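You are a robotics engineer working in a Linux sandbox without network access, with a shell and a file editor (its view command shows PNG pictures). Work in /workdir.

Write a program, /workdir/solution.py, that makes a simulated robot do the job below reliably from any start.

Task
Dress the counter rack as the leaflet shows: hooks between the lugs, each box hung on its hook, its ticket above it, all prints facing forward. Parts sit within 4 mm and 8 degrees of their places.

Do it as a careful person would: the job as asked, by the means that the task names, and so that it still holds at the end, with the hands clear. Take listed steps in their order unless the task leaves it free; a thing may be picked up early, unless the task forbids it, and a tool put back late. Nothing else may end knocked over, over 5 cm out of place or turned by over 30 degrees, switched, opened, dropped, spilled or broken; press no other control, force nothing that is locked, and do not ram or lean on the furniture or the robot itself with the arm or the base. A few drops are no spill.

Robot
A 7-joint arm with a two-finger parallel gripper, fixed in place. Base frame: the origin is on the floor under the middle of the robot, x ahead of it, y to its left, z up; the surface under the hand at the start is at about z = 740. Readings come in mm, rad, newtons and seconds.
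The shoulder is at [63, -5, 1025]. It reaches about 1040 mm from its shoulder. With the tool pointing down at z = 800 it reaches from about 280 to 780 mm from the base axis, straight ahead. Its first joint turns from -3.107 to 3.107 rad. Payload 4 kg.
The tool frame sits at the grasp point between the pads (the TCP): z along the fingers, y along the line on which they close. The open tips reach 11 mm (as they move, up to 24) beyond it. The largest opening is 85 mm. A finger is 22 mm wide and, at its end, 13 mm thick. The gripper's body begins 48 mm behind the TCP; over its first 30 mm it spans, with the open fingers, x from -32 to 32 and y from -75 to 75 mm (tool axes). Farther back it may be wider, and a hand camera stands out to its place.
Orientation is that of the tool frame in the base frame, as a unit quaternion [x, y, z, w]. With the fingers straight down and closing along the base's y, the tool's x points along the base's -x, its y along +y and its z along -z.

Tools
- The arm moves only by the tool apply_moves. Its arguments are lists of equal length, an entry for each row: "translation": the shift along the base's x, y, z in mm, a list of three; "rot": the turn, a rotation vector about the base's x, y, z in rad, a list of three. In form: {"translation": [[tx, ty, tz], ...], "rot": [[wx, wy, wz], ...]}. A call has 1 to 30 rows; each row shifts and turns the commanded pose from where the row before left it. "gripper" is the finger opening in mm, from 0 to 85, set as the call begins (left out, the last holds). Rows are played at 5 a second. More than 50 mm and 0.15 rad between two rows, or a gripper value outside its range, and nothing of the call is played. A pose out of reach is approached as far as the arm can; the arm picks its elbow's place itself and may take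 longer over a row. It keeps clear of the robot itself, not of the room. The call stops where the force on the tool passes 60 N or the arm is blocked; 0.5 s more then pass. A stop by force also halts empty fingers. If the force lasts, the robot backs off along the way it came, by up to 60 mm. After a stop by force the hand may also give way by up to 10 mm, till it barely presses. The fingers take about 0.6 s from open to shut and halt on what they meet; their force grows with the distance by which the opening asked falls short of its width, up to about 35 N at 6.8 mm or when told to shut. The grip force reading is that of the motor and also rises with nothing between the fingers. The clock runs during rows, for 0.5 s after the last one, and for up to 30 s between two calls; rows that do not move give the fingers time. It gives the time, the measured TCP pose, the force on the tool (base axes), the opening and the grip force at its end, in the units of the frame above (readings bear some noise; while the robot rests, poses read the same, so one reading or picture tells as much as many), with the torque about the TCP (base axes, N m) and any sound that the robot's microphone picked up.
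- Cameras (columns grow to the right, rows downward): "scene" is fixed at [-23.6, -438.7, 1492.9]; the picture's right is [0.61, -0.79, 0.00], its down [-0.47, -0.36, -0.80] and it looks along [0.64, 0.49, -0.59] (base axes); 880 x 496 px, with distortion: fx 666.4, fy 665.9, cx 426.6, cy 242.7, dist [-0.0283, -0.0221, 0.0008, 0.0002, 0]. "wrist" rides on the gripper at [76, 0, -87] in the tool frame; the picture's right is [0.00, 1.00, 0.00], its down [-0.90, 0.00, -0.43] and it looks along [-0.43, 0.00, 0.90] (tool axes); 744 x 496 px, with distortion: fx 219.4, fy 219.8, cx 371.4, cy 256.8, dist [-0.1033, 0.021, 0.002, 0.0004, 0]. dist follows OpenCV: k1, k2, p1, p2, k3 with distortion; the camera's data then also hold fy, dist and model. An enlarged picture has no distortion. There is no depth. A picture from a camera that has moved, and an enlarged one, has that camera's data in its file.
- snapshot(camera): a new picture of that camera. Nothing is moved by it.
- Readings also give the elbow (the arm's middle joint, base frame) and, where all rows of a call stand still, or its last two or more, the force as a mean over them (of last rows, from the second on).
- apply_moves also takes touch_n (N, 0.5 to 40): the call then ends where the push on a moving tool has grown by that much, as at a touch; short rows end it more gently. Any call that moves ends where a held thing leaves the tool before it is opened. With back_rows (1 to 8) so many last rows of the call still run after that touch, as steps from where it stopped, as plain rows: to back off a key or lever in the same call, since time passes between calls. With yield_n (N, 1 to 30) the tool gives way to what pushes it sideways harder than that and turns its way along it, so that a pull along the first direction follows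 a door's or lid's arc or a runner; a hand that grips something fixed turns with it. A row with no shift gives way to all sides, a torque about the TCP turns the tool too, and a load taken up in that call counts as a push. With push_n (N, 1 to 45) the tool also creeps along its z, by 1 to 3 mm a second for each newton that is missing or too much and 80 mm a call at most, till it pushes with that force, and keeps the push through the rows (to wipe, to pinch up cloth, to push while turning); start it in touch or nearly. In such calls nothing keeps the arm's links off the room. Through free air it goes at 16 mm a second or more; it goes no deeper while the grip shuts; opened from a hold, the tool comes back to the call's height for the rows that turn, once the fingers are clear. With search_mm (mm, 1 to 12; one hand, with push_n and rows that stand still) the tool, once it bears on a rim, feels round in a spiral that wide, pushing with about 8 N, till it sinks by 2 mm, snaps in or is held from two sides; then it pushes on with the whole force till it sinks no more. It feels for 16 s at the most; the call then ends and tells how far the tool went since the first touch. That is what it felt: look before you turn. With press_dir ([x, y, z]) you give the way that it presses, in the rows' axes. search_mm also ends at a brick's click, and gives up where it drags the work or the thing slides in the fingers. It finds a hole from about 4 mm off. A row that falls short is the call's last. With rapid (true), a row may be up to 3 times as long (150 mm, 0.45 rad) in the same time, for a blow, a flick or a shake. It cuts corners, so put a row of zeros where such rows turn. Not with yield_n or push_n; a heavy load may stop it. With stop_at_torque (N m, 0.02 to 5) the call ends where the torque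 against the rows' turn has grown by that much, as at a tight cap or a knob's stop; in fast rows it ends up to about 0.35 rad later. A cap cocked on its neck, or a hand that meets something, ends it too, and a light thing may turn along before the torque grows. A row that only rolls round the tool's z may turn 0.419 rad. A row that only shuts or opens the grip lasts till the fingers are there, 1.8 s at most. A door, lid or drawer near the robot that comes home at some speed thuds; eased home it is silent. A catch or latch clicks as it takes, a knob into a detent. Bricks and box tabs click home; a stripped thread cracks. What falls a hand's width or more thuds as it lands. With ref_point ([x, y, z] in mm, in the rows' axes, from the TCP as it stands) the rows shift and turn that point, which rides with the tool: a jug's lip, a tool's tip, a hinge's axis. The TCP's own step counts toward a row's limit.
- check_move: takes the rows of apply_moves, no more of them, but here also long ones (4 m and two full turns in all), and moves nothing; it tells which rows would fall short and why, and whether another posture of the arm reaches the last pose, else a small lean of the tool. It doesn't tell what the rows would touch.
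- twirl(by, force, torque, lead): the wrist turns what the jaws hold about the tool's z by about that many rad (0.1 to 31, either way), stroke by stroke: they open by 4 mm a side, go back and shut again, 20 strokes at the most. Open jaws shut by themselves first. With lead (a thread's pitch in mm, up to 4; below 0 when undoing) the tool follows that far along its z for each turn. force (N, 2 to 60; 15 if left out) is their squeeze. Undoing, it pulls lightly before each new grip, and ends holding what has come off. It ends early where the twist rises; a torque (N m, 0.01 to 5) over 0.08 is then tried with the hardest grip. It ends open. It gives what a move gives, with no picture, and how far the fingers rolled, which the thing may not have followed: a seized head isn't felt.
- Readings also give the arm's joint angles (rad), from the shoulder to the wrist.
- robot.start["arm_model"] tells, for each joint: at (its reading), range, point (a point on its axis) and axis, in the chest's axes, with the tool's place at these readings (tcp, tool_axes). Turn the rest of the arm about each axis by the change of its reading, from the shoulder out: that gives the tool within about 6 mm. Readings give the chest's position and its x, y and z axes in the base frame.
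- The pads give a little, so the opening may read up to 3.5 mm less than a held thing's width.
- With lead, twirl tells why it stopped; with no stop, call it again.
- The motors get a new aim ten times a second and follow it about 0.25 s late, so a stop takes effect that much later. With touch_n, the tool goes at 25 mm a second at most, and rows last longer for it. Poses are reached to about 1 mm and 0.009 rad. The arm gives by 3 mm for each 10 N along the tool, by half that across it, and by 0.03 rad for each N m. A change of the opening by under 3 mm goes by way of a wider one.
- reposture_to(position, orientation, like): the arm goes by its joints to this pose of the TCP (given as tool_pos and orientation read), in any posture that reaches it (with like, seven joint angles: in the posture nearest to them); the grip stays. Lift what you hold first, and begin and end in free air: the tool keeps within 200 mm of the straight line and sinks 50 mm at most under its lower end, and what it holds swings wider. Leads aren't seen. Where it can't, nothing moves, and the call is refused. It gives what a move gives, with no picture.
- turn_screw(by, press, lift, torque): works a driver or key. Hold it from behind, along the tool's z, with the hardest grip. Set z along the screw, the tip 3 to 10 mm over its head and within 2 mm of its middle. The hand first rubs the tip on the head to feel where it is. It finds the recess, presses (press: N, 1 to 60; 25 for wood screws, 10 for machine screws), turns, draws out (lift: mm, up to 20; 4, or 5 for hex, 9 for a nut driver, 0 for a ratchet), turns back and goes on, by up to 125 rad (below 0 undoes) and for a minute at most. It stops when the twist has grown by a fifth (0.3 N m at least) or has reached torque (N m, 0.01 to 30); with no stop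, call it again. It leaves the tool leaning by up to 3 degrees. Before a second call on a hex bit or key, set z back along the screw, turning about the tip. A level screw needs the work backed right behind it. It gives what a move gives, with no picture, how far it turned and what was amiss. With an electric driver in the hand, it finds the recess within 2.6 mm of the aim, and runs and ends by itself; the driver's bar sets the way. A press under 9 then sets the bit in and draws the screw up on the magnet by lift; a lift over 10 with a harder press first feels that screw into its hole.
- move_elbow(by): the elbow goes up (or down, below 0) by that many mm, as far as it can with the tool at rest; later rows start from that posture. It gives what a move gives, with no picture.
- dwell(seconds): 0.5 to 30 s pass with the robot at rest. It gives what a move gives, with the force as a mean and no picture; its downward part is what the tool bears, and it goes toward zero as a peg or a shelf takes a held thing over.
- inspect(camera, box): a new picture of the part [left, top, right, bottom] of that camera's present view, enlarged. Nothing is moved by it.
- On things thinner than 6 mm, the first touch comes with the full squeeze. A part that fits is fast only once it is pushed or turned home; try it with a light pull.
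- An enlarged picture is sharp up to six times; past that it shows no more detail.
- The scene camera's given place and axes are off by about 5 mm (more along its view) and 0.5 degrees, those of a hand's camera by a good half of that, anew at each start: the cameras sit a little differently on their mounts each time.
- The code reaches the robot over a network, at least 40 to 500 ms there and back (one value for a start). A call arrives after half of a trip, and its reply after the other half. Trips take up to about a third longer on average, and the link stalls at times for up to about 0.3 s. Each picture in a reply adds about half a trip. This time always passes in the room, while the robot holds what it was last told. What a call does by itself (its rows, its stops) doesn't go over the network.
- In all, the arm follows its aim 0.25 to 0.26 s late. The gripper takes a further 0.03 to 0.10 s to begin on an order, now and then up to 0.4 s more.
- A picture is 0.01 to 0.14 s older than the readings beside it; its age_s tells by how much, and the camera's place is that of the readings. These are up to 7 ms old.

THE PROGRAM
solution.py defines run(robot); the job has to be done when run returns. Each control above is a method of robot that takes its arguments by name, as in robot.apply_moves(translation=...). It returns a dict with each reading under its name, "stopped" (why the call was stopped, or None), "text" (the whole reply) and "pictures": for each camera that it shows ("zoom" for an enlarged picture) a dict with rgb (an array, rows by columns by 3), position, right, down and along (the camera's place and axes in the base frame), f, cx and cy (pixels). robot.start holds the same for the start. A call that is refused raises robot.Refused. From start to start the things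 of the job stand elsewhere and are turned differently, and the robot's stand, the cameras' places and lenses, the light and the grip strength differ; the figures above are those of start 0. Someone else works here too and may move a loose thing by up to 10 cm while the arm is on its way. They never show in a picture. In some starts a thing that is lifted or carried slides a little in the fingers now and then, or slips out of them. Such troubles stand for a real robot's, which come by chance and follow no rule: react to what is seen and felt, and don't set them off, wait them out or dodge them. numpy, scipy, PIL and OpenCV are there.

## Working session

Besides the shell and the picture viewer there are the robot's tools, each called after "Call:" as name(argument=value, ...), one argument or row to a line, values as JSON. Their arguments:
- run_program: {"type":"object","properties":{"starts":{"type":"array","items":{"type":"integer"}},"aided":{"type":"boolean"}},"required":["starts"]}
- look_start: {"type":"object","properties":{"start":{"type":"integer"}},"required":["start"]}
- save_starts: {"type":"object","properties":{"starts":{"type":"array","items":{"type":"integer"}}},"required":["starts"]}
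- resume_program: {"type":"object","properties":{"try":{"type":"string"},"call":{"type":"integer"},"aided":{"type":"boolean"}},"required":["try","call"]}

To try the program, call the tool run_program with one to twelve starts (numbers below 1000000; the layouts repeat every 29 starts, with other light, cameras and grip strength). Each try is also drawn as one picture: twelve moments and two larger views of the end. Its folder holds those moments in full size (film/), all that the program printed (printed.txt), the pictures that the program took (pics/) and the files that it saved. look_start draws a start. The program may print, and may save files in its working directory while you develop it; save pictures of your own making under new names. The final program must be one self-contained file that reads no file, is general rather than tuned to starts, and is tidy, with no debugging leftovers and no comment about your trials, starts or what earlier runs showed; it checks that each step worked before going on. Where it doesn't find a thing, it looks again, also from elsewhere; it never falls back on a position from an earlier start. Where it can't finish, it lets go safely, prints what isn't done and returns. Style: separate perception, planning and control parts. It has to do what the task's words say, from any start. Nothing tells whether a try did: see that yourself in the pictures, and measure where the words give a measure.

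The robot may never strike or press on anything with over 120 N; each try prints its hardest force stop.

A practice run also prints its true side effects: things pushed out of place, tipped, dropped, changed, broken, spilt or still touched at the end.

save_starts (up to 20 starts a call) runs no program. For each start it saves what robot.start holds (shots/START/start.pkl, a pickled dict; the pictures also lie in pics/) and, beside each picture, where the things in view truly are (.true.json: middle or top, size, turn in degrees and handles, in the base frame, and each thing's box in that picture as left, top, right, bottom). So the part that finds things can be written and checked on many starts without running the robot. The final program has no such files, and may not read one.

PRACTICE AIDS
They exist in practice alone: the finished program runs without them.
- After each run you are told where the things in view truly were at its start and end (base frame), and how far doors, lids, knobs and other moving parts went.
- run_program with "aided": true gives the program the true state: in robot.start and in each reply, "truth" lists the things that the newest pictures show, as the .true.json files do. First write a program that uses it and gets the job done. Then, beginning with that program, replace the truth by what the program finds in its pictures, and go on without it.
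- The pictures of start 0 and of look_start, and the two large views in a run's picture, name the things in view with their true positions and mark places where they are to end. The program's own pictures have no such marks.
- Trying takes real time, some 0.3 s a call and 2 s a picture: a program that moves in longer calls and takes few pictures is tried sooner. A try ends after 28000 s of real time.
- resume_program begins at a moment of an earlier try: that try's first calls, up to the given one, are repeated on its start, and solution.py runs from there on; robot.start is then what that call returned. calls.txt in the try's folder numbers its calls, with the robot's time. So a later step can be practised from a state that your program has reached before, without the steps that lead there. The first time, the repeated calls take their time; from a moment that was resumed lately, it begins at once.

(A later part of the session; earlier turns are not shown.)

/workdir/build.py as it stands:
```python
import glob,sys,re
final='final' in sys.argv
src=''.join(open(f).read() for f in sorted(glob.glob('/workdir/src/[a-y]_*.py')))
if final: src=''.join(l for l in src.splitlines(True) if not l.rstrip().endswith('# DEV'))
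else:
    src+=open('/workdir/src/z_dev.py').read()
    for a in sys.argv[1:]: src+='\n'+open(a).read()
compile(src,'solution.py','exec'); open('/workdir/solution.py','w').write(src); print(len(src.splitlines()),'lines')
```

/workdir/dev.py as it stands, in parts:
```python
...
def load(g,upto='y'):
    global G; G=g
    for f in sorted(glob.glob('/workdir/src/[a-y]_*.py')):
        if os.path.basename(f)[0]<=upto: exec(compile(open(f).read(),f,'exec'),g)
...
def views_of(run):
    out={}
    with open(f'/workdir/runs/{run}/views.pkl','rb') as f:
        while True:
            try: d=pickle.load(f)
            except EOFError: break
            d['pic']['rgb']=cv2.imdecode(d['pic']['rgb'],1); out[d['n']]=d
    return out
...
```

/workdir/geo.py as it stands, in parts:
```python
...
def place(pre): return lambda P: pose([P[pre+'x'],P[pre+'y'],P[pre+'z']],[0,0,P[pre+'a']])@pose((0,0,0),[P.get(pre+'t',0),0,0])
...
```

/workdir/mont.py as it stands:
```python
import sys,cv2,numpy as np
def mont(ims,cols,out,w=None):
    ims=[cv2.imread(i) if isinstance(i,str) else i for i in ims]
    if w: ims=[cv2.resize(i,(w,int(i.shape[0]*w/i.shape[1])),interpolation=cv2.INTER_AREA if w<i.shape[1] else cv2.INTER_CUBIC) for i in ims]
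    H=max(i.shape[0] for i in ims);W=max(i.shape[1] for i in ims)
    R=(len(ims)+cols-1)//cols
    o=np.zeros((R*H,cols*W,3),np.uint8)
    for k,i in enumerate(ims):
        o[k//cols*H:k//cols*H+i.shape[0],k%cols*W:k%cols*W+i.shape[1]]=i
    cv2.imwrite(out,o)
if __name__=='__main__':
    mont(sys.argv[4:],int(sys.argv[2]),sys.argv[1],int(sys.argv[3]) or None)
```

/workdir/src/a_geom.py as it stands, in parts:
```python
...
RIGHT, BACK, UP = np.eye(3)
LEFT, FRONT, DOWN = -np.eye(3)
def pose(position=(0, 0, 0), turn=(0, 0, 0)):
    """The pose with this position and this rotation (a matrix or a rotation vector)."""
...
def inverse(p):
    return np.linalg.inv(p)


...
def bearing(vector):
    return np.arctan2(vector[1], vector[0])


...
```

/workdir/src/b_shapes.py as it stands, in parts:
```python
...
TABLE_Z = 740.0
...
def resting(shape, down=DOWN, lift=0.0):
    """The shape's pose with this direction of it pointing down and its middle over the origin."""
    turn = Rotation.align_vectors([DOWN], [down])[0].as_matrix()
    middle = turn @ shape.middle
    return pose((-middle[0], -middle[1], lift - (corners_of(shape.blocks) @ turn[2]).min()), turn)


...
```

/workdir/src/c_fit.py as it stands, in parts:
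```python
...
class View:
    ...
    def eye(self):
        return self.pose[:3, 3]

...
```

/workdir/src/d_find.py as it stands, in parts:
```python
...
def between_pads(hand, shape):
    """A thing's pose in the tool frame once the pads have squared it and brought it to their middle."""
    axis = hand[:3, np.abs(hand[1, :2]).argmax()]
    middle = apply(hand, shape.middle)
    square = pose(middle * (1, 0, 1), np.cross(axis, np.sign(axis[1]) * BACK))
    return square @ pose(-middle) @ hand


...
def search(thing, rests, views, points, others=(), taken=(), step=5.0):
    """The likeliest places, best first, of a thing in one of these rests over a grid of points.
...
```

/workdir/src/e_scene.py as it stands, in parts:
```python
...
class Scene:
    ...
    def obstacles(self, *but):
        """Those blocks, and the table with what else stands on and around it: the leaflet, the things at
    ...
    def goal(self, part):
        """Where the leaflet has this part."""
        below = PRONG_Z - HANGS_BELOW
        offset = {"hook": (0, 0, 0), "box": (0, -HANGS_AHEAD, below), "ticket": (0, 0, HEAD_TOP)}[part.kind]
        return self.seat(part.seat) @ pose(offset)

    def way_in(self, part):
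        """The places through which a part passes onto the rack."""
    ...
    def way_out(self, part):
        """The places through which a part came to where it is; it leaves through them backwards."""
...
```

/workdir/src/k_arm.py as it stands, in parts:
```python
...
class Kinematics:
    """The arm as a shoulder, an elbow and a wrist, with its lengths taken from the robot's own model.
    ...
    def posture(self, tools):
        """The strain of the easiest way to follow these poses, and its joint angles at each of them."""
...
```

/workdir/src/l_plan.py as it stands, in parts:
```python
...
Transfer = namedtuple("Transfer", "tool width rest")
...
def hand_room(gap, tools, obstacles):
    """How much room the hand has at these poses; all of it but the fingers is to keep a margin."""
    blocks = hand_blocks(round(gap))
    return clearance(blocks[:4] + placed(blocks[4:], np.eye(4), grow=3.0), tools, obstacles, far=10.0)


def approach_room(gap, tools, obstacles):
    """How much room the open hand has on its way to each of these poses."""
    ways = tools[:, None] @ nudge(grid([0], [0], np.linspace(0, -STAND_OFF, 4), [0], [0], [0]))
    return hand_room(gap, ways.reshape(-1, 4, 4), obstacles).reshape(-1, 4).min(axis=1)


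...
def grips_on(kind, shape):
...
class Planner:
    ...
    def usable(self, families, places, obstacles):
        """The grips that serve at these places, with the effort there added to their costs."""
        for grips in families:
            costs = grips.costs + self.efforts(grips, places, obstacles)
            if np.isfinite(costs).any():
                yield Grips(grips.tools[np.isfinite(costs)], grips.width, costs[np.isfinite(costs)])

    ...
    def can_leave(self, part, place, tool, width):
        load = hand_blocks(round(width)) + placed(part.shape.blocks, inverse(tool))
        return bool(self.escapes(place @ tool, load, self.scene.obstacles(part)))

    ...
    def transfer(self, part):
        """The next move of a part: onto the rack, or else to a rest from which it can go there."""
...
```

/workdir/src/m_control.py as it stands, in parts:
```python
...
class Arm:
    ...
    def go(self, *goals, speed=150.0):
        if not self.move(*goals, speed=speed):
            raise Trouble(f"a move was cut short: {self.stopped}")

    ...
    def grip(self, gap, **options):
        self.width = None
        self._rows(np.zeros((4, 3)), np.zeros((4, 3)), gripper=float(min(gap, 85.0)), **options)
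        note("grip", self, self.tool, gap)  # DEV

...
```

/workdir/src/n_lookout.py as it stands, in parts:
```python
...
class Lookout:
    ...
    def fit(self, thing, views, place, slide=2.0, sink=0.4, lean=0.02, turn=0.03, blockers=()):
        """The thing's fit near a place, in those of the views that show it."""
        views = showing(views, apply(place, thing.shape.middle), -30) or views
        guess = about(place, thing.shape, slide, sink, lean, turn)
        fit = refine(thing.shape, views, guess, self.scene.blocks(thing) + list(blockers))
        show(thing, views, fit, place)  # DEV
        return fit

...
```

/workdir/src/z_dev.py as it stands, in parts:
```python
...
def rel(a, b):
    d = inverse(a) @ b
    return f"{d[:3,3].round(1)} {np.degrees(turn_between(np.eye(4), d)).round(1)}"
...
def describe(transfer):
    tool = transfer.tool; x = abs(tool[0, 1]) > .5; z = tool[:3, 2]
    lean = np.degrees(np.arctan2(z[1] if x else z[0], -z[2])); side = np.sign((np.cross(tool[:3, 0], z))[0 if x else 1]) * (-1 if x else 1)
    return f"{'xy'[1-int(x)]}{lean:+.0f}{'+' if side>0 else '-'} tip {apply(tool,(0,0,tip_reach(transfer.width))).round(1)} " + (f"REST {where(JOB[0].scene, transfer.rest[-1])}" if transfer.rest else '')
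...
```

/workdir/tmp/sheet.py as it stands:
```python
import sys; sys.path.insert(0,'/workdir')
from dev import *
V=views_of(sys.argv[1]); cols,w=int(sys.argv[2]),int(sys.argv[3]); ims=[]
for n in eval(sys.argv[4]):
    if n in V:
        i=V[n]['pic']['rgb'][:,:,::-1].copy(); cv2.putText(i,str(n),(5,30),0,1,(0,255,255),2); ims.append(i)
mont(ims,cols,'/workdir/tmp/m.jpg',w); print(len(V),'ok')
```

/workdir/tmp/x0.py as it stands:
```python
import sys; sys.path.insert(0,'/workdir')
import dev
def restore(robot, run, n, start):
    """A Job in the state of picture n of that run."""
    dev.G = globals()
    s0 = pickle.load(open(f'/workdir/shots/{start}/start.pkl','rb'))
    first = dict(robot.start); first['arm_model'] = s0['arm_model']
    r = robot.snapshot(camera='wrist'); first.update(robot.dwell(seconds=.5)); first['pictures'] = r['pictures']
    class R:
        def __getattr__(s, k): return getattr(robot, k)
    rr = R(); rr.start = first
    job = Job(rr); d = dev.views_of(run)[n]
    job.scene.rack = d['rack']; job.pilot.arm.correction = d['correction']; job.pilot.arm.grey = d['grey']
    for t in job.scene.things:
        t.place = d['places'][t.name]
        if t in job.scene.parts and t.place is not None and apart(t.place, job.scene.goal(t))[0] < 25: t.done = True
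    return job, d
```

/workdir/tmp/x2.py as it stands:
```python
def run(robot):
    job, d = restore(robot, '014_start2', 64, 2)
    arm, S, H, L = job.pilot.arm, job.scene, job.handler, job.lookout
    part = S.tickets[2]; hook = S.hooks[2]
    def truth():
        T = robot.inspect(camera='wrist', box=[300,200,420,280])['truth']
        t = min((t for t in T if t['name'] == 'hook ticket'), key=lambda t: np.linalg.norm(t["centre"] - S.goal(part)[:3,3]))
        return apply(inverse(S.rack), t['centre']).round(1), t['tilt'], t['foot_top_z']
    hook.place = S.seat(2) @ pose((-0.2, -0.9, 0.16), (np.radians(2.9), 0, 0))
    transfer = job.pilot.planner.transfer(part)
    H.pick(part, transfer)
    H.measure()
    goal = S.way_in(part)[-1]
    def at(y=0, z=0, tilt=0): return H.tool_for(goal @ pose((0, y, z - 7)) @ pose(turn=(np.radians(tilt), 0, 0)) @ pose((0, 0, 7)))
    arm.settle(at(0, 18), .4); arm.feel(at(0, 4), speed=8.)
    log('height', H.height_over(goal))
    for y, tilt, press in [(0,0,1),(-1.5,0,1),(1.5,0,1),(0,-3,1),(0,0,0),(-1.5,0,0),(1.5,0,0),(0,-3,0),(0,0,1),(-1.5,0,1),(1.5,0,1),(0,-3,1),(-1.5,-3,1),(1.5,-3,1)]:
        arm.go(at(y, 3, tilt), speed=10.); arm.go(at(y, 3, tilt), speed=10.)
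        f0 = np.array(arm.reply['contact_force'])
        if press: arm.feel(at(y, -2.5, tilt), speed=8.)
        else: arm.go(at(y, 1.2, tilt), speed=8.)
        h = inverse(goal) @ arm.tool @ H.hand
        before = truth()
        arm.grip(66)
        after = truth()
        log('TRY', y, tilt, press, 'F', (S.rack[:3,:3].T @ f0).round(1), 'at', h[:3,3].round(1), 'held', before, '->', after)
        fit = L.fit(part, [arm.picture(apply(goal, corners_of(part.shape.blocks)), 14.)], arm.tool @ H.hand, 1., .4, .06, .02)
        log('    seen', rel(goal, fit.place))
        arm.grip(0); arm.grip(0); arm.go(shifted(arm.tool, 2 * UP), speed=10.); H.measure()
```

```bash
cd /workdir && grep -E "^TRY|seen|held" runs/017_start2/log.txt | sed 's/array//g' | cut -c1-200
```

```text
    held blue ticket pics [3] score 0.84 sup 0.92 moved [-0.3  0.2  0.5] [-1.4  0.5  1.4] TRUE err [-0.6  0.1  0.7] tilt 5/5
    held blue ticket pics [4] score 0.85 sup 0.92 moved [-0.4 -0.1 -0.1] [0.  0.5 1.4] TRUE err [-0.7  0.   0.7] tilt 5/5
TRY 0 0 1 F [-1.3 -1.4 -0.6] at [0.  0.3 0.5] held (([ 89.2,  -2.4, 214. ]), 3, [929.0, 979.0]) -> (([ 89.2,  -3.8, 214. ]), 6, [929.0, 978.0])
    seen [-0.5 -0.5 -0.4] [3.7 0.2 0.6]
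    held blue ticket pics [6] score 0.87 sup 0.94 moved [-0.1  0.2 -1.2] [3.3 0.  0.1] TRUE err [ 0.3  0.4 -0.8] tilt 6/6
TRY -1.5 0 1 F [0.2 3.  0.4] at [ 0.6 -1.2 -0.4] held (([ 90.6,  -3.8, 214. ]), 3, [929.0, 978.0]) -> (([ 89.9,  -3.1, 214. ]), 3, [929.0, 979.0])
    seen [ 0.6 -0.7 -0.4] [0.6 0.2 0. ]
    held blue ticket pics [8] score 0.86 sup 0.99 moved [-0.1  0.4  0. ] [0.2 0.1 0.1] TRUE err [-0.2  0.6 -0.4] tilt 3/3
TRY 1.5 0 1 F [ 0.5 -0.4  0.1] at [-0.6  0.6 -0.2] held (([ 89.2,  -2.4, 214. ]), 3, [929.0, 979.0]) -> (([ 89.2,  -3.8, 214. ]), 7, [929.0, 978.0])
    seen [-0.6 -0.8 -0.3] [ 4.5 -0.  -0.1]
    held blue ticket pics [10] score 0.88 sup 0.95 moved [-0.  -1.2 -0.4] [ 4.2  0.  -0.2] TRUE err [-0.1 -0.1  0. ] tilt 7/7
TRY 0 -3 1 F [ 0.   0.  -0.2] at [ 0.5  1.1 -0.4] held (([ 89.9,  -0.2, 214. ]), 0, [929.0, 978.0]) -> (([ 89.9,  -3.1, 214. ]), 5, [929.0, 979.0])
    seen [ 0.2 -0.7 -0.3] [1.8 0.1 0.1]
    held blue ticket pics [12] score 0.88 sup 0.96 moved [-0.  -1.7  0.8] [ 4.3 -0.   0. ] TRUE err [ 0.2 -0.3  0.1] tilt 4/5
TRY 0 0 0 F [-0.5  0.1 -0.4] at [0.4 0.1 1.8] held (([ 90.6,  -2.4, 216. ]), 3, [931.0, 981.0]) -> (([ 89.2,  -3.8, 214. ]), 7, [929.0, 978.0])
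    seen [0.3 0.2 1.4] [ 3.8  0.3 -0.1]
    held blue ticket pics [14] score 0.88 sup 0.99 moved [-0.2 -1.3 -1.7] [ 4.2  0.2 -0.3] TRUE err [ 0.3  0.3 -0.3] tilt 7/7
TRY -1.5 0 0 F [-0.2  3.2  0.4] at [-0.3 -1.2  0.8] held (([ 89.2,  -3.8, 215. ]), 3, [930.0, 980.0]) -> (([ 89.2,  -3.8, 214. ]), 7, [929.0, 978.0])
    seen [-0.2 -0.8 -0.1] [4.5 0.1 0.1]
    held blue ticket pics [16] score 0.89 sup 0.98 moved [ 0.   1.7 -0.4] [ 4.4 -0.  -0.2] TRUE err [ 0.2  0.  -0.7] tilt 7/7
TRY 1.5 0 0 F [-0.1 -0.3  1.1] at [0.  1.3 0.5] held (([ 90.7,  -1. , 215. ]), 3, [930.0, 980.0]) -> (([ 90.7,  -1. , 214. ]), 2, [929.0, 979.0])
    seen [ 0.4  0.3 -0.2] [-5.2  0.1  0.1]
    held blue ticket pics [18] score 0.87 sup 0.98 moved [ 0.1 -1.2 -0.6] [-4.9 -0.2 -0.6] TRUE err [-0.2 -0.1 -0. ] tilt 2/2
TRY 0 -3 0 F [0.5 0.2 0. ] at [-0.7  0.4  1.4] held (([ 89.2,  -1. , 216. ]), 0, [931.0, 980.0]) -> (([ 89.2,  -3.8, 214. ]), 5, [929.0, 979.0])
    seen [-0.3 -0.7 -0.1] [2.  0.1 0.1]
    held blue ticket pics [20] score 0.88 sup 0.97 moved [ 0.1 -1.2 -1.7] [ 4.6 -0.2 -0.3] TRUE err [-0.7 -0.  -1. ] tilt 4/5
TRY 0 0 1 F [ 0.4  0.2 -1.1] at [-0.4  0.2 -0.5] held (([ 89.9,  -1.7, 214. ]), 3, [929.0, 979.0]) -> (([ 89.2,  -3.8, 214. ]), 7, [929.0, 978.0])
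    seen [-0.3 -0.7 -0.2] [4.5 0.1 0.1]
    held blue ticket pics [22] score 0.09 sup 0.00 moved [-0.  -1.2 -0.4] [-0.   0.1 -0. ] TRUE err [0.3 0.5 0.8] tilt 3/7
```

```bash
cd /workdir && python3 tmp/sheet.py 017_start2 3 500 "[20,21,22]"; tail -12 runs/017_start2/log.txt | cut -c1-250
```

```text
22 ok
      move t=1020.4 at [ 90.    7.6 238.5] miss [ 0.2 -0.2  0.4] 0.004 F [ 0.4 -0.1 -1.1] gap 53.7  
      move t=1022.7 at [ 89.5   8.  234.7] miss [-0.1  0.3  2. ] 0.004 F [ 0.6 -0.1  1.2] gap 53.7 {'touch_n': 4.0} stopped in row 4: the force on the tool changed by as much as was asked; the commanded pose now lies on the row's line, as far along a
      grip t=1025.4 at [ 89.5   8.  234.7] miss [0. 0. 0.] 0.000 F [-0.1  0.2 -0.5] gap 66.7 66 
TRY 0 0 1 F [ 0.4  0.2 -1.1] at [-0.4  0.2 -0.5] held (array([ 89.9,  -1.7, 214. ]), 3, [929.0, 979.0]) -> (array([ 89.2,  -3.8, 214. ]), 7, [929.0, 978.0])
      picture 21 f=1049 real 263
    fit blue ticket pics [21] score 0.90 sup 1.00 moved [ 0.1 -0.9  0.2] [ 4.6 -0.   0.3] TRUE err [ 0.3 -0.1 -0.7] tilt 7/7
    seen [-0.3 -0.7 -0.2] [4.5 0.1 0.1]
      grip t=1031.2 at [ 89.6   7.  234.1] miss [0. 0. 0.] 0.000 F [ 1.2  0.3 -0.3] gap 0.2 0 
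      grip t=1033.1 at [ 89.6   7.  234.1] miss [0. 0. 0.] 0.000 F [-1.7 -0.6 -0.4] gap 0.2 0 
      move t=1034.6 at [ 88.6   7.9 236.7] miss [-0.1  1.3  0.6] 0.002 F [ 0.6  0.4 -0.4] gap 0.2  
      picture 22 f=1154 real 272
    held blue ticket pics [22] score 0.09 sup 0.00 moved [-0.  -1.2 -0.4] [-0.   0.1 -0. ] TRUE err [0.3 0.5 0.8] tilt 3/7
```

View /workdir/tmp/m.jpg

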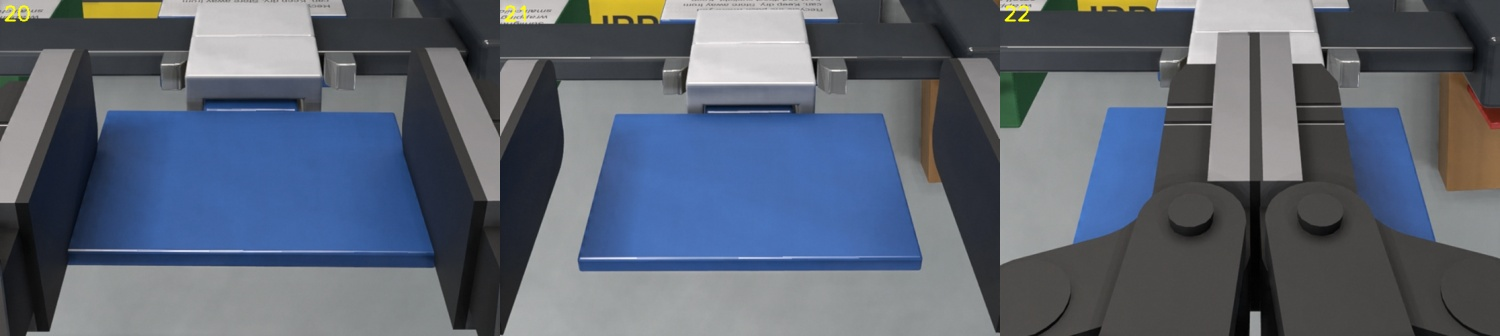

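```bash
cd /workdir && python3 - <<'E'
s=open('tmp/x2.py').read()
s=s.replace("[(0,0,1),(-1.5,0,1),(1.5,0,1),(0,-3,1),(0,0,0),(-1.5,0,0),(1.5,0,0),(0,-3,0),(0,0,1),(-1.5,0,1),(1.5,0,1),(0,-3,1),(-1.5,-3,1),(1.5,-3,1)]","[(0,-6,1),(-1,-6,1),(1,-6,1),(0,-8,1),(-1,-4,1),(0,-6,1),(-1,-6,1),(1,-6,1),(0,-8,1),(-1,-4,1)]")
s=s.replace("        arm.grip(0); arm.grip(0);","        arm.go(fit.place @ transfer.tool, speed=20.); H.hand = between_pads(inverse(arm.tool) @ fit.place, part.shape)\n        arm.grip(0); arm.grip(0);")
s=s.replace("'at', h[:3,3].round(1)","'at', rel(np.eye(4), h)")
open('tmp/x2.py','w').write(s)
E
python3 build.py tmp/x0.py tmp/x2.py
```

```text
1822 lines
```

Call:
resume_program(
  try="014_start2",
  call=360,
  aided=true,
)

```text
start 2: the program ran to its end; ended at 1072 s after 163 calls; force stops 0; side effects: hook ticket blue is still touched; picture: runs/018_start2/film.png
truly, at the start (base frame, mm): display hook middle [108.0, 490.0, 787.0], turned -23.0 degrees; crayon box middle [337.0, 268.0, 797.0], turned -23.0 degrees; hook ticket middle [541.0, 232.0, 770.0], turned -41.0 degrees; display hook middle [158.0, 469.0, 787.0], turned -23.0 degrees; chalk box middle [407.0, 279.0, 793.0], turned -64.0 degrees; hook ticket middle [563.0, 257.0, 770.0], turned -41.0 degrees; display hook middle [207.0, 448.0, 787.0], turned -23.0 degrees; paper clip box middle [360.0, 344.0, 784.0], turned -53.0 degrees; hook ticket middle [516.0, 203.0, 770.0], turned -41.0 degrees; hook holder middle [165.0, 487.0, 768.0], turned -23.0 degrees; number two tile middle [-33.0, 641.0, 776.0], turned -45.0 degrees; number one tile middle [-1.0, 711.0, 776.0], turned -45.0 degrees; counter rack middle [441.0, 434.0, 835.0], turned -45.0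 degrees; number five tile middle [-70.0, 678.0, 776.0], turned -45.0 degrees
truly, at the end (base frame, mm): display hook middle [497.0, 364.0, 915.0], turned -45.0 degrees; crayon box middle [369.0, 490.0, 849.0], turned -45.0 degrees; hook ticket middle [541.0, 232.0, 770.0], turned -41.0 degrees; display hook middle [434.0, 428.0, 915.0], turned -45.0 degrees; chalk box middle [433.0, 427.0, 853.0], turned -44.0 degrees; hook ticket middle [563.0, 257.0, 770.0], turned -41.0 degrees; display hook middle [370.0, 491.0, 915.0], turned -45.0 degrees; paper clip box middle [507.0, 374.0, 863.0], turned -43.0 degrees; hook ticket middle [518.0, 385.0, 955.0], turned -44.0 degrees; counter rack middle [441.0, 434.0, 835.0], turned -45.0 degrees; ticket holder middle [540.0, 231.0, 749.0], turned -41.0 degrees; hook holder middle [165.0, 488.0, 768.0], turned -23.0 degrees
```

```bash
cd /workdir && grep -E "^TRY|seen" runs/018_start2/log.txt | sed 's/array//g' | cut -c1-200
```

```text
TRY 0 -6 1 F [-0.4  1.7  0.1] at [-0.4  0.6  0.1] [-5.9  0.5 -0. ] held (([ 89.9,  -0.2, 214. ]), 3, [929.0, 979.0]) -> (([ 89.9,  -3.1, 214. ]), 5, [929.0, 979.0])
    seen [-0.4 -0.8 -0.6] [1.3 0.1 0.1]
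TRY -1 -6 1 F [0.2 3.6 0.7] at [0.1 0.6 0.4] [-5.4  0.   0.1] held (([ 89.9,  -0.2, 214. ]), 3, [929.0, 979.0]) -> (([ 89.9,  -3.1, 214. ]), 4, [929.0, 979.0])
    seen [ 0.7 -0.8 -0.4] [ 0.8  0.  -0.1]
TRY 1 -6 1 F [-0.1 -0.6  0.6] at [0.7 1.6 0.1] [-6.   0.3  0. ] held (([ 90.7,   0.5, 214. ]), 4, [928.0, 979.0]) -> (([ 90.6,  -3.8, 214. ]), 7, [929.0, 978.0])
    seen [ 1.  -1.3 -1.7] [-6.7 -1.3  0.3]
TRY 0 -8 1 F [0.6 0.4 2.1] at [-0.2  1.2 -0.2] [-7.9 -0.1  0.1] held (([ 89.2,   0.5, 214. ]), 5, [929.0, 979.0]) -> (([ 89.2,  -3.8, 214. ]), 7, [929.0, 978.0])
    seen [-0.1 -0.8  0.1] [-7.5  3.5 -1.9]
TRY -1 -4 1 F [ 0.6  0.4 -0.1] at [-0.9 -0.1 -2.2] [-4.4  0.   0.3] held (([ 88.5,  -1.7, 215. ]), 2, [930.0, 981.0]) -> (([ 89.9,  -3.1, 214. ]), 6, [929.0, 978.0])
    seen [ 0.1 -0.8 -0.5] [3.  0.  0.1]
TRY 0 -6 1 F [0.2 0.6 0.1] at [-0.3  0.9 -0.2] [-5.7 -0.2  0.3] held (([ 89.9,  -0.2, 214. ]), 3, [929.0, 979.0]) -> (([ 89.9,  -3.1, 214. ]), 5, [929.0, 979.0])
    seen [-0.3 -1.  -0.7] [1.7 0.  0.1]
TRY -1 -6 1 F [-0.1  3.7  2.4] at [-0.2  0.5  0.3] [-5.7 -0.3 -0. ] held (([ 89.2,  -1. , 214. ]), 3, [928.0, 979.0]) -> (([ 89.9,  -3.1, 214. ]), 3, [929.0, 979.0])
    seen [-0.  -0.7 -0.4] [0.6 0.1 0.1]
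TRY 1 -6 1 F [-0.1  0.1  0. ] at [-0.6  1.6 -0.3] [-6.   0.1  0.3] held (([ 89.2,   0.5, 214. ]), 3, [929.0, 979.0]) -> (([ 89.2,  -3.8, 214. ]), 7, [929.0, 978.0])
    seen [-0.2 -1.5 -1.8] [-1.7 -0.5  0.3]
TRY 0 -8 1 F [-0.8  0.4  1. ] at [ 0.5  1.6 -0.4] [-7.8 -0.1  0.2] held (([ 90.7,   0.5, 214. ]), 5, [929.0, 979.0]) -> (([ 90.6,  -3.8, 214. ]), 7, [929.0, 978.0])
    seen [ 0.6 -1.  -0.2] [-6.9  3.8 -1.7]
TRY -1 -4 1 F [-0.6 -0.4  0.1] at [-0.4 -0.7 -1.5] [-4.   0.1  0.4] held (([ 89.2,  -2.4, 214. ]), 4, [928.0, 979.0]) -> (([ 89.9,  -3.1, 214. ]), 5, [929.0, 979.0])
    seen [ 0.4 -0.5 -0.8] [1.6 0.1 1.8]
```

```bash
cd /workdir && n=$(grep -n "PART green ticket \[ -33" runs/014_start2/log.txt | cut -d: -f1); sed -n "$n,\$p" runs/014_start2/log.txt | sed 's/stopped in row \([0-9]*\): the force on the tool changed.*/TOUCH \1/' | grep -v "swing" | grep -v "^    fit .*holder" | cut -c1-170 | head -75; python3 tmp/sheet.py 014_start2 3 600 "[123,124,125,132,133,134]"
```

```text
PART green ticket [ -33. -138.    1.] yaw 58 down [0.   1.   0.04] x+112+ tip [-0.  -3.7 12. ] REST [   7. -220.   34.] yaw 90 down [-0.    0.37  0.93]
      move t=1493.1 at [ -16.1 -148.2   90. ] miss [ 0.8 -0.9  1.1] 0.004 F [ 0.   0.2 -0.4] gap 85.3  
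      grip t=1495.3 at [ -16.  -148.2   90.2] miss [0. 0. 0.] 0.000 F [-0.9 -0.8 -1.1] gap 70.4 70.0 
      picture 122 f=1226 real 1459
    fit green ticket pics [122] score 0.70 sup 0.61 moved [1.  0.4 1.5] [ 0.5 -0.3 -0.1] TRUE err [-0.8  1.3 -0.3] tilt 92/90
      move t=1499.6 at [ -24.3 -142.8   69. ] miss [-0.4  0.9 -0.5] 0.008 F [0.6 1.1 0.1] gap 70.4  
      move t=1502.5 at [ -38.2 -134.4   23.3] miss [-0.2 -0.6  0.5] 0.009 F [ 0.  -0.5  0.5] gap 70.4 {'touch_n': 4.0} 
      picture 123 f=794 real 1466
    fit green ticket pics [123] score 0.72 sup 0.72 moved [ 0.1 -0.3 -1.5] [ 0.5 -0.6 -0.9] TRUE err [0.5 0.5 0.1] tilt 91/90
      move t=1506.4 at [ -37.2 -135.    23.4] miss [-0.   0.   0.3] 0.005 F [-0.7  0.3  0.4] gap 70.4 {'touch_n': 4.0} 
      grip t=1508.2 at [ -37.  -134.8   23.9] miss [0. 0. 0.] 0.000 F [ 0.   0.8 -1. ] gap 60.2 60.0 
      move t=1509.8 at [ -38.  -134.6   22. ] miss [-0.3  0.8  3.9] 0.004 F [0.  0.4 0.9] gap 60.2 {'touch_n': 4.0} TOUCH 3
      grip t=1511.9 at [ -38.  -134.9   23.6] miss [0. 0. 0.] 0.000 F [-0.1 -0.3  0.1] gap 54.0 0 
      grip t=1513.7 at [ -38.  -134.9   23.6] miss [0. 0. 0.] 0.000 F [0.3 0.3 1.8] gap 54.0 0 
      move t=1515.1 at [ -37.6 -134.6   38.5] miss [ 0.5 -0.1 -0.1] 0.002 F [ 0.8  0.3 -0.1] gap 54.0  
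      picture 124 f=894 real 1477
    held green ticket pics [124] score 0.70 sup 0.76 moved [-0.   1.3  0.5] [-0.   1.1 -0.2] TRUE err [-0.3  0.4 -0.9] tilt 91/90
      move t=1520.3 at [ -37.2 -135.3  216.7] miss [-0.2 -0.7 -1.8] 0.000 F [0.2 0.3 0.4] gap 54.0  
      move t=1528.7 at [ -14.5 -219.8   82.2] miss [ 0.9 -0.7 -0.5] 0.006 F [-0.9 -1.1 -0.3] gap 54.0  
      move t=1533.2 at [ -16.8 -220.8   38.1] miss [-1.5  0.2  2.4] 0.004 F [-0.4 -0.2  1. ] gap 54.0 {'touch_n': 4.0} TOUCH 16
      grip t=1535.3 at [ -16.8 -220.8   38.1] miss [0. 0. 0.] 0.000 F [ 0.2 -0.8  0. ] gap 70.5 70.0 
      move t=1537.6 at [ -67.2 -221.2   87.5] miss [-0.3  0.   0.6] 0.005 F [ 0.1 -0.1  0.5] gap 70.5  
      picture 125 f=1208 real 1499
    fit green ticket pics [125] score 0.07 sup 0.22 moved [ 1.3 -1.8  0.7] [ 0.4 -1.1 -0.9] TRUE err [-14.7   2.3  23.2] tilt 158/90
TROUBLE the green ticket is no longer where it was
      move t=1542.2 at [ -67.5 -220.9  176.2] miss [-0.1  0.4 -1.2] 0.004 F [-0.3  0.3  0.1] gap 70.5  
      grip t=1549.1 at [   0.6 -258.4  299.9] miss [0. 0. 0.] 0.000 F [-0.3  0.5 -0.8] gap 85.2 85 
      picture 126 f=474 real 1511
      picture 127 f=476 real 1516
      picture 128 f=474 real 1522
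      picture 129 f=476 real 1527
RACK again 0.9656742765102401 0.9828009828009828 (np.float64(0.3506759682460638), np.float64(0.0005946160731110068))
      picture 130 f=712 real 1541
SEEK green ticket False []
SEEK green ticket True [(0.68, '[  25. -223.    2.] yaw 85 down [-0.03  1.    0.03]'), (0.52, '[  24. -223.    2.] yaw -94 down [ 0.01 -1.    0.04]'), (0.42, '[   3. -221
      picture 131 f=1256 real 1567
    fit green ticket pics [131] score 0.76 sup 0.87 moved [0.5 1.3 0.9] [ 1.7 -1.   1.8] TRUE err [-0.9  0.4 -0.5] tilt 91/90
    fit green ticket pics [131] score 0.57 sup 0.95 moved [-0.4 -0.6  0.1] [-1.4  0.9  1.7] TRUE err [-0.8  0.4 -0.2] tilt 91/90
    fit green ticket pics [131] score 0.46 sup 0.60 moved [ 0.   0.6 -0.3] [-1.3 -2.4 -0.2] TRUE err [-1.1  0.9 -2. ] tilt 85/90
PART green ticket [  24. -222.    1.] yaw 86 down [0.01 1.   0.02] x+90+ tip [-0.  -0.5 14. ] REST [  -7. -220.   13.] yaw -90 down [-0.    0.37 -0.93]
      move t=1640.7 at [   9.3 -220.7   89.9] miss [ 0.4 -1.  -0.8] 0.007 F [ 0.1 -0.8  0. ] gap 85.2  
      grip t=1642.7 at [   9.3 -220.7   90.1] miss [0. 0. 0.] 0.000 F [ 0.2 -0.3 -0.2] gap 70.4 70.0 
      picture 132 f=1256 real 1583
    fit green ticket pics [132] score 0.75 sup 0.73 moved [ 0.4 -0.8 -0.2] [-1.4 -0.3 -1.6] TRUE err [-0.8  0.7  0. ] tilt 93/90
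      move t=1647.0 at [   5.7 -221.2   71.1] miss [-0.4  1.5  0.1] 0.002 F [0.  0.5 0.1] gap 70.4  
      move t=1650.2 at [  10.9 -222.6   22.6] miss [ 0.1 -1.9  1.5] 0.002 F [-0.3 -1.2  1.2] gap 70.4 {'touch_n': 4.0} 
      picture 133 f=891 real 1590
    fit green ticket pics [133] score 0.74 sup 0.68 moved [ 0.3 -0.4  0.1] [-0.5  0.4  0.9] TRUE err [-0.9  1.1  0.4] tilt 93/90
      move t=1654.3 at [   9.4 -221.3   21.4] miss [-0.3 -0.7  0. ] 0.001 F [-0.9 -0.2 -0.1] gap 70.4 {'touch_n': 4.0} 
      grip t=1656.3 at [   9.5 -221.4   21.4] miss [0. 0. 0.] 0.000 F [0.3 0.  0.9] gap 60.4 60.0 
      move t=1658.1 at [   9.  -220.    19.5] miss [0.3 0.5 3.1] 0.001 F [-0.1  0.6  0.6] gap 60.4 {'touch_n': 4.0} TOUCH 4
      grip t=1660.2 at [   9.4 -220.6   20.9] miss [0. 0. 0.] 0.000 F [ 1.3 -0.1  0.1] gap 54.3 0 
      grip t=1662.0 at [   9.3 -220.5   20.9] miss [0. 0. 0.] 0.000 F [-0.3 -0.8 -0.2] gap 54.3 0 
      move t=1663.4 at [   8.1 -221.    35.2] miss [-1.2  0.5 -0.7] 0.003 F [ 0.7 -0.4 -0.2] gap 54.3  
      picture 134 f=994 real 1602
    held green ticket pics [134] score 0.72 sup 0.75 moved [ 0.2  2.1 -0.6] [ 3.7 -0.2  0. ] TRUE err [0.3 1.7 0.2] tilt 90/90
      move t=1668.2 at [   9.  -221.6  171.2] miss [ 0.2 -0.8  1.4] 0.000 F [-0.6  0.2  1. ] gap 54.3  
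      LOST t=1682.5 at [ -17.4 -220.1  273.3] miss [0. 0. 0.] 0.000 F [ 1.4 -0.7  0. ] gap 0.2  the held thing left the tool; the commanded pose is now the measured one h
TROUBLE the part slipped from the fingers
      grip t=1693.5 at [   0.4 -259.   299.6] miss [0. 0. 0.] 0.000 F [ 0.7 -0.6 -0.1] gap 84.7 85 
      picture 135 f=476 real 1635
      picture 136 f=478 real 1639
      picture 137 f=478 real 1644
      picture 138 f=474 real 1649
RACK again 0.9597898934912429 0.980246913580247 (np.float64(0.2931620948278266), np.float64(0.0010964884085313577))
END 1726.3 real 1657 [('blue box', 2), ('green ticket', 7), ('blue ticket', 3)]
138 ok
```

View /workdir/tmp/m.jpg

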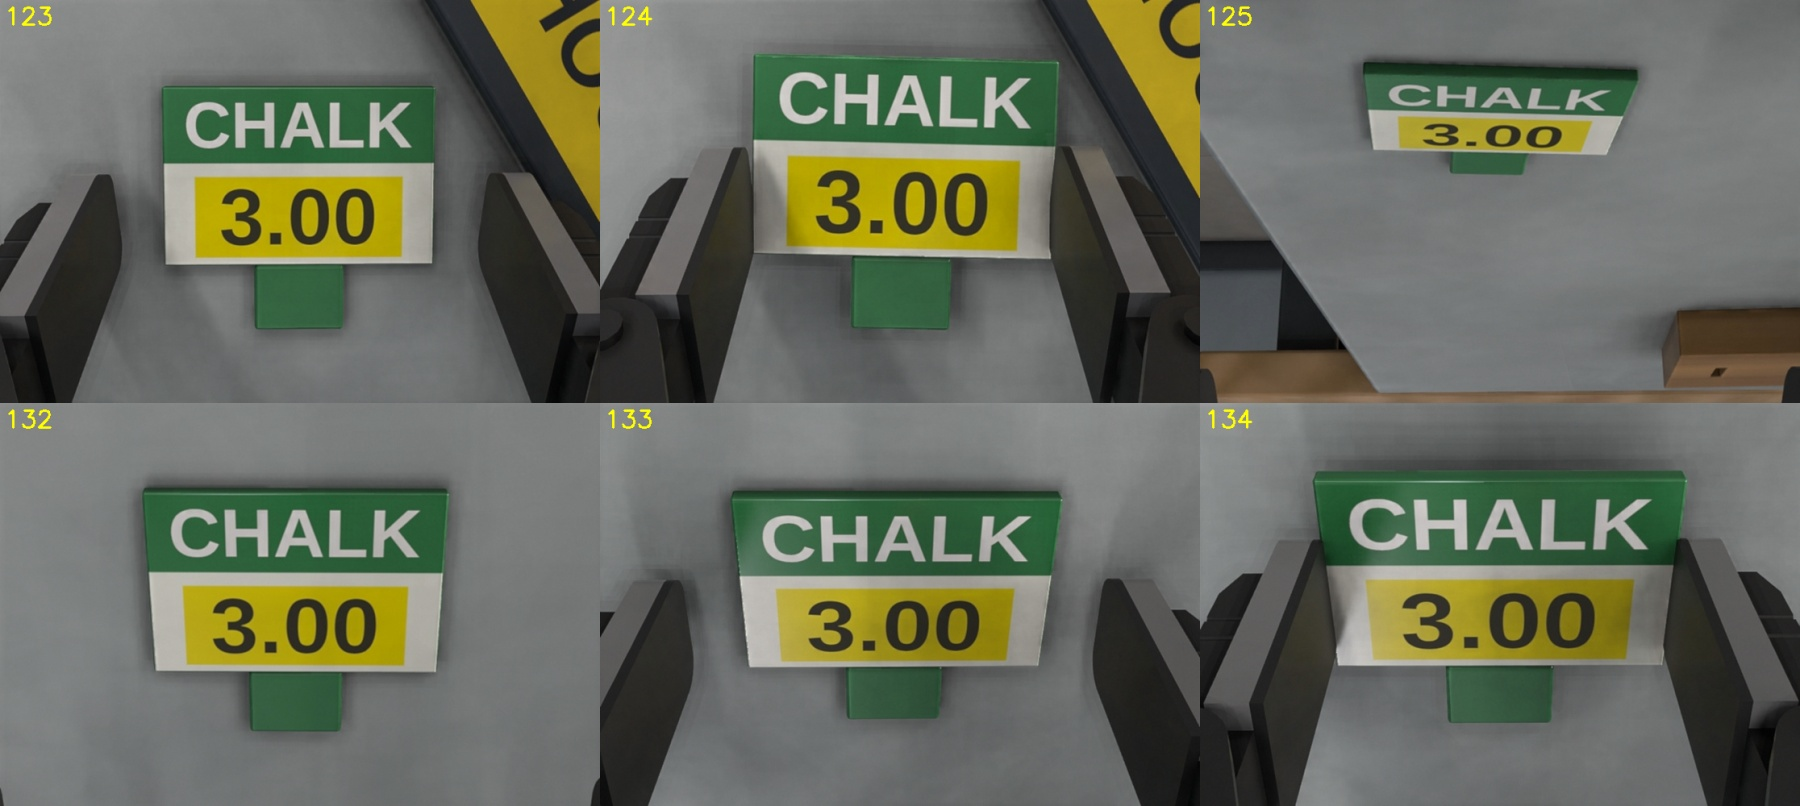

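```bash
cd /workdir && cat > tmp/g4.py <<'E'
import sys; sys.path.insert(0,'/workdir')
from dev import *
load(globals(),'l')
exec(re.search(r'def describe.*?\n(?=def report)',open('src/z_dev.py').read(),re.S).group(0))
V=views_of('014_start2'); d=V[132]
start=pickle.load(open('shots/2/start.pkl','rb'))
K=Kinematics(start); S=Scene(); S.rack=d['rack']
for t in S.things: t.place=d['places'][t.name]
for h in S.hooks: h.done=True; h.place=S.goal(h)@pose((0,-.8,0),(.05,0,0))
P=Planner(K,S); part=S.tickets[1]
part.place=pose([*part.place[:2,3],TABLE_Z],bearing(part.place[:3,0])*UP)@resting(part.shape,BACK)
ob=S.obstacles(part)
picks=list(P.usable(grips_on('ticket',part.shape),S.way_out(part),ob))
for g in picks:
    tool=g.tools[g.costs.argmin()]; way=S.way_in(part)
    tools=[way[0]@tool,way[-1]@tool]; tools.append(tools[1]@pose(70*DOWN))
    s,j=K.posture(tools)
    print(describe(Transfer(tool,54,None)),len(g.tools),round(g.costs.min(),2),'strain',round(s,2),j[1],hand_room(54,np.array(tools),ob).round(1),approach_room(62,np.array(tools[1:2]),ob).round(1), P.can_leave(part,way[0],tool,54))
E
python3 tmp/g4.py
```

```text
x+34- tip [-0.  -8.3 21.7]  2 2.86 strain 0.13 [ 0.62  0.38 -0.35  1.87  0.63  0.33  2.49] [10. 10. 10.] [10.] True
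x+45+ tip [-0.  -7.1 27.1]  2 2.82 strain 0.87 [ 1.17  0.33  0.35  2.09  0.41 -0.1  -0.52] [10. 10. 10.] [10.] True
x+45- tip [-0.  -7.1 27.1]  2 2.98 strain 0.87 [ 1.17  0.33  0.35  2.09  0.41 -0.1   2.62] [10. 10. 10.] [10.] True
x+56+ tip [-0.  -5.4 23.6]  2 2.83 strain 0.5 [ 0.9   0.4   0.    2.26 -0.19 -0.55  0.1 ] [10. 10. 10.] [10.] True
x+56- tip [-0.  -5.4 23.6]  2 2.94 strain 0.68 [ 0.37  0.51 -0.7   2.24 -0.57 -0.68 -2.51] [10. 10. 10.] [10.] True
x+68+ tip [-0.  -3.2 21.3]  4 2.68 strain inf [ 0.91  0.56  0.    2.38 -0.14 -1.03  0.03] [10. 10. 10.] [10.] True
x+68- tip [-0.  -3.2 21.3]  4 2.78 strain inf [ 0.91  0.56  0.    2.38 -0.14 -1.03 -3.11] [10. 10. 10.] [10.] True
x+79+ tip [-0.  -1.2 14.1]  7 2.59 strain inf [ 0.92  0.8   0.    2.44 -0.13 -1.52 -0.01] [10. 10. 10.] [10.] True
x+79- tip [-0.  -1.2 14.1]  7 2.69 strain inf [ 0.92  0.8   0.    2.44 -0.13 -1.52  3.13] [10. 10. 10.] [10.] True
x+90+ tip [ 0.  1. 20.]  15 1.91 strain inf [ 0.92  1.01  0.    2.41 -0.14 -1.89 -0.04] [10. 10. 10.] [10.] True
x+90- tip [ 0.  1. 20.]  15 2.01 strain inf [ 0.92  1.01  0.    2.41 -0.14 -1.89  3.1 ] [10. 10. 10.] [10.] True
x+101+ tip [-0.  -1.2 25.9]  8 2.79 strain 2.0 [ 0.1   1.78 -1.1   2.29  0.69 -1.74  1.41] [10. 10. 10.] [10.] True
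x+101- tip [-0.  -1.2 25.9]  8 2.89 strain 2.0 [ 0.1   1.78 -1.1   2.29  0.69 -1.74 -1.74] [ 6.6 10.  10. ] [10.] True
x+112+ tip [-0.  -3.2 18.7]  6 3.07 strain 1.0 [ 1.51  1.56  0.7   2.17 -0.89 -1.91 -0.95] [ 10.   -4.  -13.9] [-13.9] True
x+112- tip [-0.  -3.2 18.7]  6 3.17 strain 1.0 [ 1.51  1.56  0.7   2.17 -0.89 -1.91  2.19] [ -2.6  -4.  -13.9] [-13.9] False
x+124+ tip [-0.  -5.4 16.4]  3 3.47 strain inf [ 0.9   1.48  0.    1.95 -0.14 -2.5  -0.05] [-25.1 -49.  -90.8] [-90.8] True
x+124- tip [-0.  -5.4 16.4]  3 3.52 strain inf [ 0.9   1.48  0.    1.95 -0.14 -2.5   3.09] [-25.1 -49.  -90.8] [-90.8] False
x+135+ tip [-0.  -7.1 12.9]  2 3.62 strain inf [ 0.88  1.58  0.    1.72 -0.12 -2.57 -0.03] [ -77.7 -101.7 -153.6] [-153.6] True
x+135- tip [-0.  -7.1 12.9]  2 3.65 strain inf [ 0.88  1.58  0.    1.72 -0.12 -2.57  3.11] [ -77.7 -101.7 -153.6] [-153.6] True
x+146+ tip [-0.  -8.3 18.3]  2 3.76 strain inf [ 0.87  1.65  0.    1.49 -0.08 -2.6   0.  ] [-109.3 -133.2 -193.3] [-193.3] False
```

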